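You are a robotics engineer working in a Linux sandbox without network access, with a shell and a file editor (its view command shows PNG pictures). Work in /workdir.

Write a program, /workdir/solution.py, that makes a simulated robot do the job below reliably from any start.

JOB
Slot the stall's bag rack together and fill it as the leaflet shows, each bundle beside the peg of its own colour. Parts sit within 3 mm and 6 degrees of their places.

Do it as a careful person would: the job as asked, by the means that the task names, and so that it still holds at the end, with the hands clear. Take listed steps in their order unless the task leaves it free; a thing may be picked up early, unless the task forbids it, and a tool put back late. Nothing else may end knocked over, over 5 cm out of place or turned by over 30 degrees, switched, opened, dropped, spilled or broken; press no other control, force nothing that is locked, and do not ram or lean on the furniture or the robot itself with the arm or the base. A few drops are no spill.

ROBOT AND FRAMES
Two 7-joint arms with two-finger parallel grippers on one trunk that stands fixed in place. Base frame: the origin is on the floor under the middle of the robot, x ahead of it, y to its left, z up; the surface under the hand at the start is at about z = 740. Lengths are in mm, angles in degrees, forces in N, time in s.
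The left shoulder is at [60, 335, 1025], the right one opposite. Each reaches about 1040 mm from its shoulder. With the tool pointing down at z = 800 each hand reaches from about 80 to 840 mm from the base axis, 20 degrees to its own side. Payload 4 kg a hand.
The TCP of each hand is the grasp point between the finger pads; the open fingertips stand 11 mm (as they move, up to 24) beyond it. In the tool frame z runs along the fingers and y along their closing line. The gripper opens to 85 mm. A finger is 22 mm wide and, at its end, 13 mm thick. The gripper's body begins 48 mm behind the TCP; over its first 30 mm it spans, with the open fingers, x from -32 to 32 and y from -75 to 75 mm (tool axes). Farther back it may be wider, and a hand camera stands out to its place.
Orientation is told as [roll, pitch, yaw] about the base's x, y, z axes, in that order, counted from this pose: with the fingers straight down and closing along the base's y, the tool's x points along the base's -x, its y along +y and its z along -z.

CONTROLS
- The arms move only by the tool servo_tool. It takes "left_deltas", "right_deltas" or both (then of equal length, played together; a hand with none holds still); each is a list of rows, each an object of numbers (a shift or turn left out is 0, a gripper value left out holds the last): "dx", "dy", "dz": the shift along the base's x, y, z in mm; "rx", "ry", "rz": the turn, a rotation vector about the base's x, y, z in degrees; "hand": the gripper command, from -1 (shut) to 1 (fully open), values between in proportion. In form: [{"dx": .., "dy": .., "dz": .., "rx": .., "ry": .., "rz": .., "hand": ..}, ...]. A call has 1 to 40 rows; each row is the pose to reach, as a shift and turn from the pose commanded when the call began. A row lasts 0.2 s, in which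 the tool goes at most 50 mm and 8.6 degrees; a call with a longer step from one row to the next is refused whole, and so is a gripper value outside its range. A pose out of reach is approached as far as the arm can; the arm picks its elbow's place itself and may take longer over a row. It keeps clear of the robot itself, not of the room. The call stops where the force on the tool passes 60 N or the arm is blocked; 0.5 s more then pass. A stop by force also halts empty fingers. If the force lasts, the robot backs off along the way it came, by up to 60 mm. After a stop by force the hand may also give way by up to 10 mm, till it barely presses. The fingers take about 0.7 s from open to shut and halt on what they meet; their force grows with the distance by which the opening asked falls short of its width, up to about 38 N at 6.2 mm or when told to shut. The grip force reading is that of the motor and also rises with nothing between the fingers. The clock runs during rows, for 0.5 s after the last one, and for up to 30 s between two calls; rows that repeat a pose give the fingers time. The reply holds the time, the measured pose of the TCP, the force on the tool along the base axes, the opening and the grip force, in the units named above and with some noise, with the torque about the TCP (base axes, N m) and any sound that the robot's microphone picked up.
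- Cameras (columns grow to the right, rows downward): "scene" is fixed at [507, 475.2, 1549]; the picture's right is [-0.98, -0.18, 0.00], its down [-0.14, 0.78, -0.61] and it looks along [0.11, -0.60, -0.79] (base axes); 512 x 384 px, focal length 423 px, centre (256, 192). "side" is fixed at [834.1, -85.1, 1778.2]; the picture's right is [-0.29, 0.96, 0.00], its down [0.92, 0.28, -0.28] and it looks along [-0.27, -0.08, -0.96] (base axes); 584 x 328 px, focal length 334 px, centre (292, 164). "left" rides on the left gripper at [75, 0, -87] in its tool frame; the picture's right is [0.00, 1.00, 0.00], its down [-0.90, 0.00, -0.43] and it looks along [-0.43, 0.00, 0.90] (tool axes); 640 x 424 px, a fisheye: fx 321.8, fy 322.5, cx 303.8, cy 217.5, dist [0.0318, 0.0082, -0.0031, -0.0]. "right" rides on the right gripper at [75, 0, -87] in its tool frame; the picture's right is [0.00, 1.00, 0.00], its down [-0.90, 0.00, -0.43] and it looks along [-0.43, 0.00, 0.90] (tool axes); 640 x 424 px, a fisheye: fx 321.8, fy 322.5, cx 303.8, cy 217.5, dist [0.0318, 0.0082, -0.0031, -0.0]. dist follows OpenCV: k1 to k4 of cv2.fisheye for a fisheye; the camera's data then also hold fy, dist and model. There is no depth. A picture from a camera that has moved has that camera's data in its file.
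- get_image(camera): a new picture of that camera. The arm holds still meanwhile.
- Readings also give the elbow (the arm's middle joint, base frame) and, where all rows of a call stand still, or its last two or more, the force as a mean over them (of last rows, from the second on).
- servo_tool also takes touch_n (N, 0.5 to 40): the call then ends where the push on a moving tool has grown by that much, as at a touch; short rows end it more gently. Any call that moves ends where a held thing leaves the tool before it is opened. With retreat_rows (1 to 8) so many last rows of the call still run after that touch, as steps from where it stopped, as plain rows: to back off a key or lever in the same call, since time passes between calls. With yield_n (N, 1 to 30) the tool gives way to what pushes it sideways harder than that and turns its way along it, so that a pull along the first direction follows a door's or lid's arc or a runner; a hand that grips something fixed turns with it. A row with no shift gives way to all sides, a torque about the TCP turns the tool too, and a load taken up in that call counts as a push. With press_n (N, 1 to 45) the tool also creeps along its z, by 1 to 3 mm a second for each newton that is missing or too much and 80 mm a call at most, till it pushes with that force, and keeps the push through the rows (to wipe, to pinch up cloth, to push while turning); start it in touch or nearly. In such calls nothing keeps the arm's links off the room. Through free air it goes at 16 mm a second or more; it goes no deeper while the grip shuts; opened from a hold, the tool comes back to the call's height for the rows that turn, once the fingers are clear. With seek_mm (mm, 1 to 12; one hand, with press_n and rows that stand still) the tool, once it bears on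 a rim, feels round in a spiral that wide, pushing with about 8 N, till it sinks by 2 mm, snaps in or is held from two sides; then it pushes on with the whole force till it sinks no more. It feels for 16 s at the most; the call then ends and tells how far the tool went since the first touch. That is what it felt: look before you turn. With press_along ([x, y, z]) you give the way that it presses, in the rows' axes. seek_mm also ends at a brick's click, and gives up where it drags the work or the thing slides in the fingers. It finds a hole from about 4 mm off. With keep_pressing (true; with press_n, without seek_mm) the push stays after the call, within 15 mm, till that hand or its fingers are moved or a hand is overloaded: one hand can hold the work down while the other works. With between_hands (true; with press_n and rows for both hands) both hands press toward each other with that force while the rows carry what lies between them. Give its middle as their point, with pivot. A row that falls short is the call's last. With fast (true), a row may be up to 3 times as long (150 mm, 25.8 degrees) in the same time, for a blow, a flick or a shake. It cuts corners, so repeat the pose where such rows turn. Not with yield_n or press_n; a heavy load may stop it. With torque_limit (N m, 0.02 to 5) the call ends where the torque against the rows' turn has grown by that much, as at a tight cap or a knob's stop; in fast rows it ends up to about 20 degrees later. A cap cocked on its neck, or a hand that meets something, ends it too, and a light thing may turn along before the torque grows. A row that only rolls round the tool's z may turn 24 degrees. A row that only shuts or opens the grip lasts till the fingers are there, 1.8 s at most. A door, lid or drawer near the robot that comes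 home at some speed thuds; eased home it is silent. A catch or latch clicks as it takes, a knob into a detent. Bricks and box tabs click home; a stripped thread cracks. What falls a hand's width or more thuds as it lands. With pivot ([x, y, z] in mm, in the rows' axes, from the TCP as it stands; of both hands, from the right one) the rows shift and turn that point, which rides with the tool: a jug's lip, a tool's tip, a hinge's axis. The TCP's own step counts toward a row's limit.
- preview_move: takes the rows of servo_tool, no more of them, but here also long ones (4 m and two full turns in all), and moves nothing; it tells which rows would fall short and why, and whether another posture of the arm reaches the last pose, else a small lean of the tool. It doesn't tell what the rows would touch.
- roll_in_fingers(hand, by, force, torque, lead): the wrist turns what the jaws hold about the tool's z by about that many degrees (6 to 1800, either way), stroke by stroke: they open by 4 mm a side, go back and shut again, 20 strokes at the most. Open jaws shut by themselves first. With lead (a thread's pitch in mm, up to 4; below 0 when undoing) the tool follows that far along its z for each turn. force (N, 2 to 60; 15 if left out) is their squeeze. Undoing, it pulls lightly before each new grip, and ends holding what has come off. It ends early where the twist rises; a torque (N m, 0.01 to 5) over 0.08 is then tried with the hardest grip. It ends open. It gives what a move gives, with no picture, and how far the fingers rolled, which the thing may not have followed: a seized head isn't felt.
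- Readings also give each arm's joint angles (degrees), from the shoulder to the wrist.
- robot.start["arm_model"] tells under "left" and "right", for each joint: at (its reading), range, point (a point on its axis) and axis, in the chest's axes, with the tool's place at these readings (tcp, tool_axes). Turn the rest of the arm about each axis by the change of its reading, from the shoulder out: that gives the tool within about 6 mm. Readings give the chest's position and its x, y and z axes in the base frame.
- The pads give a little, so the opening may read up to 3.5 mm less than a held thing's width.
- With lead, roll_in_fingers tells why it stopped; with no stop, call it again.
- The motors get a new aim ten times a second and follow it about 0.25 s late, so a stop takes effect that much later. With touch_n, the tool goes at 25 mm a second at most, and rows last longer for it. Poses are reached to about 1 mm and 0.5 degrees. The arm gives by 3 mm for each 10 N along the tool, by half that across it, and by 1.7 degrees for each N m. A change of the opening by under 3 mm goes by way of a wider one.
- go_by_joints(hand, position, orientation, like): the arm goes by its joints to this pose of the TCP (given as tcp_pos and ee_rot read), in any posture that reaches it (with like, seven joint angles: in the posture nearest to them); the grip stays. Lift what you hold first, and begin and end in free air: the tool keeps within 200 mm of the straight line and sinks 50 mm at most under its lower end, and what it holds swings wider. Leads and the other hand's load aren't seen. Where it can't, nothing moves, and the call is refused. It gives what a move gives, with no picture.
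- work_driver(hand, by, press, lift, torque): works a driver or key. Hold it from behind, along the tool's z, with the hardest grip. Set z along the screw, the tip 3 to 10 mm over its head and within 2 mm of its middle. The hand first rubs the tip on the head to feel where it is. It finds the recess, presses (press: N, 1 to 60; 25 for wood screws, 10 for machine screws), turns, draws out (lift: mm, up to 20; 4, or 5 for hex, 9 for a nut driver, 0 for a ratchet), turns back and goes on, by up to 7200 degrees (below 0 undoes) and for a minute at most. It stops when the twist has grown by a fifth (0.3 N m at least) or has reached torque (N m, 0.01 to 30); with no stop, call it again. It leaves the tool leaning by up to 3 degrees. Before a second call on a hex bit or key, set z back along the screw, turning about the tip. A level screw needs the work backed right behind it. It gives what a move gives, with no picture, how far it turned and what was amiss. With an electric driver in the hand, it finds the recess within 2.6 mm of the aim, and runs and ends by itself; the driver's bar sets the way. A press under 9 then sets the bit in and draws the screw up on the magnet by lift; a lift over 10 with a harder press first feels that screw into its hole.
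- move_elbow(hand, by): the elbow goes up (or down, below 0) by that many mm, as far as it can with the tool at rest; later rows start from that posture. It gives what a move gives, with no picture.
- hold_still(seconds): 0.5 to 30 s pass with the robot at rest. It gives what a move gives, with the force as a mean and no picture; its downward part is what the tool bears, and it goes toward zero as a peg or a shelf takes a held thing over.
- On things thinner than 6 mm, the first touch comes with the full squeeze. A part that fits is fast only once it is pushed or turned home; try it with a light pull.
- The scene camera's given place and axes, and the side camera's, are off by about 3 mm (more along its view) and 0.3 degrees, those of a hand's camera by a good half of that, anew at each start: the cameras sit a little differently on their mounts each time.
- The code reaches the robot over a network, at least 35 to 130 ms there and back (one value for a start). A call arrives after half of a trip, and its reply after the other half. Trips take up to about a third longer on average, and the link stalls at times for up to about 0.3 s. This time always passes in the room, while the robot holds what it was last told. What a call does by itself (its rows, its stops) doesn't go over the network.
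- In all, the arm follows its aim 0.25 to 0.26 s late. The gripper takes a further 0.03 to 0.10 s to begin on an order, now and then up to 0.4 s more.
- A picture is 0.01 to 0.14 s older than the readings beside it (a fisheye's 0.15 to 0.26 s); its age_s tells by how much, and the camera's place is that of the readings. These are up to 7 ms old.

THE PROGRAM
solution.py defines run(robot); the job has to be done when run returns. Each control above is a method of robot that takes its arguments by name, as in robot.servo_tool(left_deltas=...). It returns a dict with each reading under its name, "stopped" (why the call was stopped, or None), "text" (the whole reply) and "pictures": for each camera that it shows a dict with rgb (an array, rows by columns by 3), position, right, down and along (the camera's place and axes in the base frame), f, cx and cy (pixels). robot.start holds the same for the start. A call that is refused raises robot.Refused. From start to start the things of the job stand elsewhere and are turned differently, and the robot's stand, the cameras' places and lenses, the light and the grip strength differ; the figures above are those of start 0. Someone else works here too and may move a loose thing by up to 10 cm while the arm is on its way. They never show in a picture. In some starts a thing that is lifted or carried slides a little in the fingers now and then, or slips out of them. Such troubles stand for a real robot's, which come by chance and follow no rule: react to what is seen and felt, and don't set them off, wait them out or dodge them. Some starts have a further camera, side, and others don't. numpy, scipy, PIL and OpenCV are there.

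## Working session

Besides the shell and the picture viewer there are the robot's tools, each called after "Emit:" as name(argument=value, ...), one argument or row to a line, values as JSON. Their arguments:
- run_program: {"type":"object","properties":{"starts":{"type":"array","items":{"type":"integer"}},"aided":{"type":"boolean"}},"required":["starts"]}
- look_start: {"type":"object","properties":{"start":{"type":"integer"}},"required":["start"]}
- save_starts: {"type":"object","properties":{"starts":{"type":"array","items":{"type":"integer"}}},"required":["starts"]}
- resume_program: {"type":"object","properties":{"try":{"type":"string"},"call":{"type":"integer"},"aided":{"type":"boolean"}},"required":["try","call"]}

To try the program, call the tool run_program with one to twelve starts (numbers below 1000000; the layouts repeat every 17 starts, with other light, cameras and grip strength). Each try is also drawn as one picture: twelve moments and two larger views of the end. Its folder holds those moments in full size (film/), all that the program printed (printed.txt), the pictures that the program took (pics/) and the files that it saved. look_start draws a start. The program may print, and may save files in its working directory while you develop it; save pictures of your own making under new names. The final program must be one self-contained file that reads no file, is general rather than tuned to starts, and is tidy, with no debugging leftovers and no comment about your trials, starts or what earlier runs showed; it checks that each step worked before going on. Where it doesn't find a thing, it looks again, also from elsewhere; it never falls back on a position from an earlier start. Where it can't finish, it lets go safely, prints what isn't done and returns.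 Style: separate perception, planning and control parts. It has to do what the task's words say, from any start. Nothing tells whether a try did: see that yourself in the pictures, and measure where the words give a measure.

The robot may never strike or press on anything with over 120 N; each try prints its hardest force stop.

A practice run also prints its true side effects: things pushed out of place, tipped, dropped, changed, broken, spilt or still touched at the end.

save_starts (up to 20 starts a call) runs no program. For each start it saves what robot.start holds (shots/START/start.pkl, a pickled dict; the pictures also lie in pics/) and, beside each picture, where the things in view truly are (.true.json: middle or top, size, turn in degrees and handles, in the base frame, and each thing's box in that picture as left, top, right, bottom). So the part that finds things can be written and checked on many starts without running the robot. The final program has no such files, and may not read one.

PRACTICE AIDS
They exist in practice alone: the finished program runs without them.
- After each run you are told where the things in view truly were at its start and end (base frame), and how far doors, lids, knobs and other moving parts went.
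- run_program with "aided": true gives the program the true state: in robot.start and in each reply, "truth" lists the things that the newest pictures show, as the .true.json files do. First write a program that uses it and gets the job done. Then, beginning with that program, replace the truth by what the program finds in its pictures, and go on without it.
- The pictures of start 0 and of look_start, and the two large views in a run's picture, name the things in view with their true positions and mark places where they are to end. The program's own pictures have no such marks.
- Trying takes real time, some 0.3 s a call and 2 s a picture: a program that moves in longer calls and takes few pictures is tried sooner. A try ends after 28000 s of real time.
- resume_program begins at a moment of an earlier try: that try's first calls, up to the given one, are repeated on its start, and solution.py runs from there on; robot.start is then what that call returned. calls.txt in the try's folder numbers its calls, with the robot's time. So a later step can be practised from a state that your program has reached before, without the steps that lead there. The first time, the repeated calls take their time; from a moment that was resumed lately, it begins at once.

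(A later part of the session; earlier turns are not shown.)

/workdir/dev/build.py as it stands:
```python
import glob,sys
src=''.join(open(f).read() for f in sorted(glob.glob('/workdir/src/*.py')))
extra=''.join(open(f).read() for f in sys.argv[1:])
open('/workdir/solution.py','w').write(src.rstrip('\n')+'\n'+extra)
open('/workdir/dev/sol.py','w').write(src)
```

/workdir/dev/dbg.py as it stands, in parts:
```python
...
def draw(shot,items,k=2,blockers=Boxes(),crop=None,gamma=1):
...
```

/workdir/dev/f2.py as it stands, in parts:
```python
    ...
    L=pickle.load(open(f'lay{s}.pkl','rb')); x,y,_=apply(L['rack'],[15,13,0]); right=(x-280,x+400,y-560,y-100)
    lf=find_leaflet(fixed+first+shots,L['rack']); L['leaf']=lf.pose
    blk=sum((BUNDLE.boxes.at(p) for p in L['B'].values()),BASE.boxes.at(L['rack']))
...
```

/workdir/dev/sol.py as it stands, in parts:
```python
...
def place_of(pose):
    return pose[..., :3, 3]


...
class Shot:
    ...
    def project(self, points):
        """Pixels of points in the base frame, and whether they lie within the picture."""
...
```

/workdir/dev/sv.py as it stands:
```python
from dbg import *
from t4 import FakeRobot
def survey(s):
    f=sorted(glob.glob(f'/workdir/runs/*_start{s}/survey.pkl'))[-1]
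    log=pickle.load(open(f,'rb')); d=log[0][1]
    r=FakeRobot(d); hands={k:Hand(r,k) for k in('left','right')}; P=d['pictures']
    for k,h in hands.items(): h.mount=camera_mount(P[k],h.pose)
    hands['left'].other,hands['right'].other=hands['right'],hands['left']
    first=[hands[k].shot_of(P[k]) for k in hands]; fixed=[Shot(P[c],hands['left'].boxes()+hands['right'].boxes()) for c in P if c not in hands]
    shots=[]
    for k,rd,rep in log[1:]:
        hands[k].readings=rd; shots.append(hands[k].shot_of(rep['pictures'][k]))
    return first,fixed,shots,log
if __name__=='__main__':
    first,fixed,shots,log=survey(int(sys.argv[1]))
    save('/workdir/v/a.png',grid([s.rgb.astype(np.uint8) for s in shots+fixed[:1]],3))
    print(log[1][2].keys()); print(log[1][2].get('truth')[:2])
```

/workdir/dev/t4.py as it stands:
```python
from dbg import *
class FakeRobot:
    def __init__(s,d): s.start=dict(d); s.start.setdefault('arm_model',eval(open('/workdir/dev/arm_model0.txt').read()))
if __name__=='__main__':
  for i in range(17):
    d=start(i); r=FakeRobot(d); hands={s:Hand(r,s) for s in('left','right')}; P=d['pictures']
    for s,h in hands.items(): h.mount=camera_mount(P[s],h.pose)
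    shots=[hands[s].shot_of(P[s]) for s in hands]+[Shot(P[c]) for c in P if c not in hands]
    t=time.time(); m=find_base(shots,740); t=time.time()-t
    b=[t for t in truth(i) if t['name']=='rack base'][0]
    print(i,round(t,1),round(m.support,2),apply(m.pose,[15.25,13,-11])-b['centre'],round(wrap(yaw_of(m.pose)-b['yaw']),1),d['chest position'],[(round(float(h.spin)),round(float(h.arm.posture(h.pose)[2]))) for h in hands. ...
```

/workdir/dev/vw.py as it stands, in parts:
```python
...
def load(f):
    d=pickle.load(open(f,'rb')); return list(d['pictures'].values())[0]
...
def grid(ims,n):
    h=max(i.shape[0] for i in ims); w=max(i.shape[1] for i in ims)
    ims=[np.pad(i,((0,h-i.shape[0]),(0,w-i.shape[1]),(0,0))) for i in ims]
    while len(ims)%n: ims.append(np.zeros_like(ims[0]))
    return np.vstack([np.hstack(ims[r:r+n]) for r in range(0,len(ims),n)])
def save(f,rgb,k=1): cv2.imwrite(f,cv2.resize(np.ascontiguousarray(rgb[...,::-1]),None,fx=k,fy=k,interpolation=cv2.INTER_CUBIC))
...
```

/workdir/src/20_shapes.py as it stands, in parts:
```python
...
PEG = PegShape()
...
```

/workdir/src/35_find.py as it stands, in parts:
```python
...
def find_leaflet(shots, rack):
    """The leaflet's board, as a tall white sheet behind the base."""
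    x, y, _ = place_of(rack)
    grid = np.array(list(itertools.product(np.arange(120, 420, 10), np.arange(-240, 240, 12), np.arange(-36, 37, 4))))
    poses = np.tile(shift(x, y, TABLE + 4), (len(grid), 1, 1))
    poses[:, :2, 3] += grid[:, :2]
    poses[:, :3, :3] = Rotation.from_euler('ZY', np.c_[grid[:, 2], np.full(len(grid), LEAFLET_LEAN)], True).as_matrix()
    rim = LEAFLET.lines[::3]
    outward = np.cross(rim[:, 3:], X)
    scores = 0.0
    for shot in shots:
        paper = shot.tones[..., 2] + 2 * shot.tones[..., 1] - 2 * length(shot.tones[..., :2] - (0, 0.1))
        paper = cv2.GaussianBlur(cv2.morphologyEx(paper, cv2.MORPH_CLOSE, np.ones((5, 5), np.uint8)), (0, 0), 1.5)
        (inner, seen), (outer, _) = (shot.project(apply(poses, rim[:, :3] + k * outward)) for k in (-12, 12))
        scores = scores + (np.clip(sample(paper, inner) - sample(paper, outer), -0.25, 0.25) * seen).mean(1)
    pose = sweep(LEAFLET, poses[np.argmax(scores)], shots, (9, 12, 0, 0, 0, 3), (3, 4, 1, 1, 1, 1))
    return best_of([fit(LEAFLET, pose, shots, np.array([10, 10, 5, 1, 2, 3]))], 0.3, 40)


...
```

View /workdir/v/a.png

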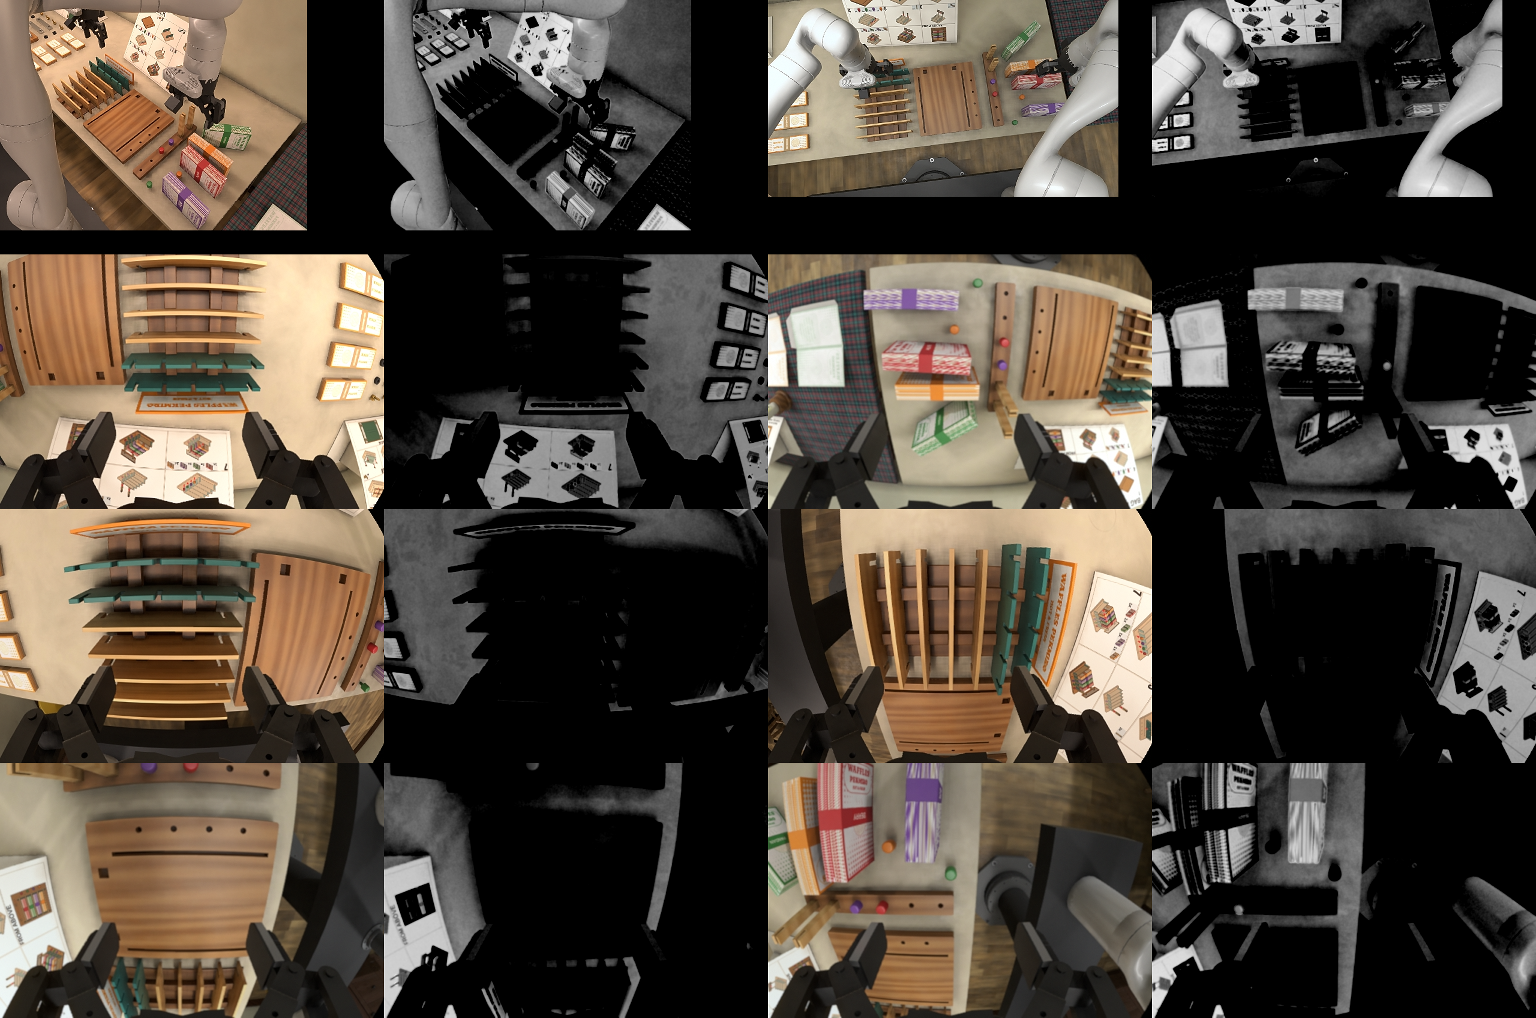

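```bash
cd /workdir; sed -i 's/np.arange(120, 420, 10), np.arange(-240, 240, 12), np.arange(-36, 37, 4)/np.arange(130, 400, 12), np.arange(-380, 380, 15), np.arange(-30, 31, 5)/; s/(9, 12, 0, 0, 0, 3), (3, 4, 1, 1, 1, 1))/(9, 12, 0, 0, 0, 3), (3, 3, 1, 1, 1, 1))/' src/35_find.py; python3 dev/build.py; cd dev;  sed -i "s/find_leaflet(fixed+first+shots,L\['rack'\])/find_leaflet(fixed+first,L['rack'])/" f2.py
(python3 f2.py 2 3 4 5 > /tmp/a.txt 2>&1 & python3 f2.py 6 7 8 > /tmp/b.txt 2>&1; wait); cat /tmp/a.txt /tmp/b.txt | sed 's/posts.*//'
cat > d2.py <<'E'
from sv import *
rows=[]
for s,c in ((1,'green'),(10,'red'),(14,'red'),(14,'orange'),(16,'purple'),(12,'green')):
    first,fixed,shots,log=survey(s); L=pickle.load(open(f'lay{s}.pkl','rb')); p=L['pegs'][c]
    for sh in shots[4:]:
        (u,v),ok=sh.project(place_of(p)); 
        im=draw(sh,[(PEG,p)],4); im=np.pad(im,((200,200),(200,200),(0,0)))
        rows.append(im[int(v*4)+100:int(v*4)+300,int(u*4)+100:int(u*4)+300] if ok else np.zeros((200,200,3),np.uint8))
save('/workdir/v/a.png',grid(rows,7))
E
python3 d2.py
```

```text
2 leaf 0.93 [252. 132.  -9.] bar 0.51(2.1 -1.0 -0.4|-0.1) 
     r 0.95 tilt 0 z770.0 ; g 0.87 tilt 0 z764.0 ; p 0.94 tilt 0 z770.0 (0.3 -0.1 -0.0|0) ; o 0.76 tilt 0 z764.0 (0.0 0.3 -0.0|0) 5.2
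3 leaf 0.82 [290.  -2. -11.] bar 0.44(2.2 -0.3 -0.3|0.0) 
     r 0.96 tilt 0 z764.0 ; g 0.87 tilt 0 z764.0 ; p 0.95 tilt 0 z770.0 (0.6 -0.0 -0.0|0) ; o 0.93 tilt 0 z770.0 (0.5 0.4 -0.0|0) 5.1
4 leaf 0.96 [192. 103.  -5.] bar 0.48(1.5 -1.9 0.2|-0.6) 
     r 0.95 tilt 0 z770.0 ; g 0.94 tilt 90 z749.5 ; p 0.94 tilt 90 z749.5 (0.3 -0.1 0.5|90) ; o 0.88 tilt 0 z764.0 (-0.7 0.2 -6.0|0) 5.4
5 leaf 0.83 [242.  45.  -6.] bar 0.45(1.4 -1.3 0.2|0.1) 
     r 0.95 tilt 0 z770.0 ; g 0.89 tilt 0 z764.0 ; p 0.94 tilt 0 z770.0 (-0.3 0.0 -0.0|0) ; o 0.86 tilt 0 z764.0 (-0.2 0.7 0.0|0) 4.8
6 leaf 0.86 [254. 110.   0.] bar 0.49(1.3 0.7 -0.6|-0.2) 
     r 0.96 tilt 0 z769.0 ; g 0.91 tilt 0 z764.0 ; p 0.96 tilt 90 z749.5 (0.5 0.5 0.5|90) ; o 0.91 tilt 0 z769.0 (0.2 1.0 -1.0|0) 5.0
7 leaf 0.75 [199.  84.  -4.] bar 0.54(2.7 0.0 -0.1|-0.4) 
     r 0.95 tilt 0 z770.0 ; g 0.92 tilt 0 z764.0 ; p 0.94 tilt 90 z749.5 (0.5 2.6 0.5|90) ; o 0.92 tilt 0 z770.0 (0.7 1.0 0.0|0) 4.5
8 leaf 0.82 [231.  91.  -9.] bar 0.58(0.7 0.4 -0.3|0.5) 
     r 0.94 tilt 0 z764.0 ; g 0.88 tilt 0 z764.0 ; p 0.94 tilt 0 z770.0 (0.0 -0.1 -0.0|0) ; o 0.90 tilt 0 z764.0 (-0.1 -0.3 -0.0|0) 4.5
```

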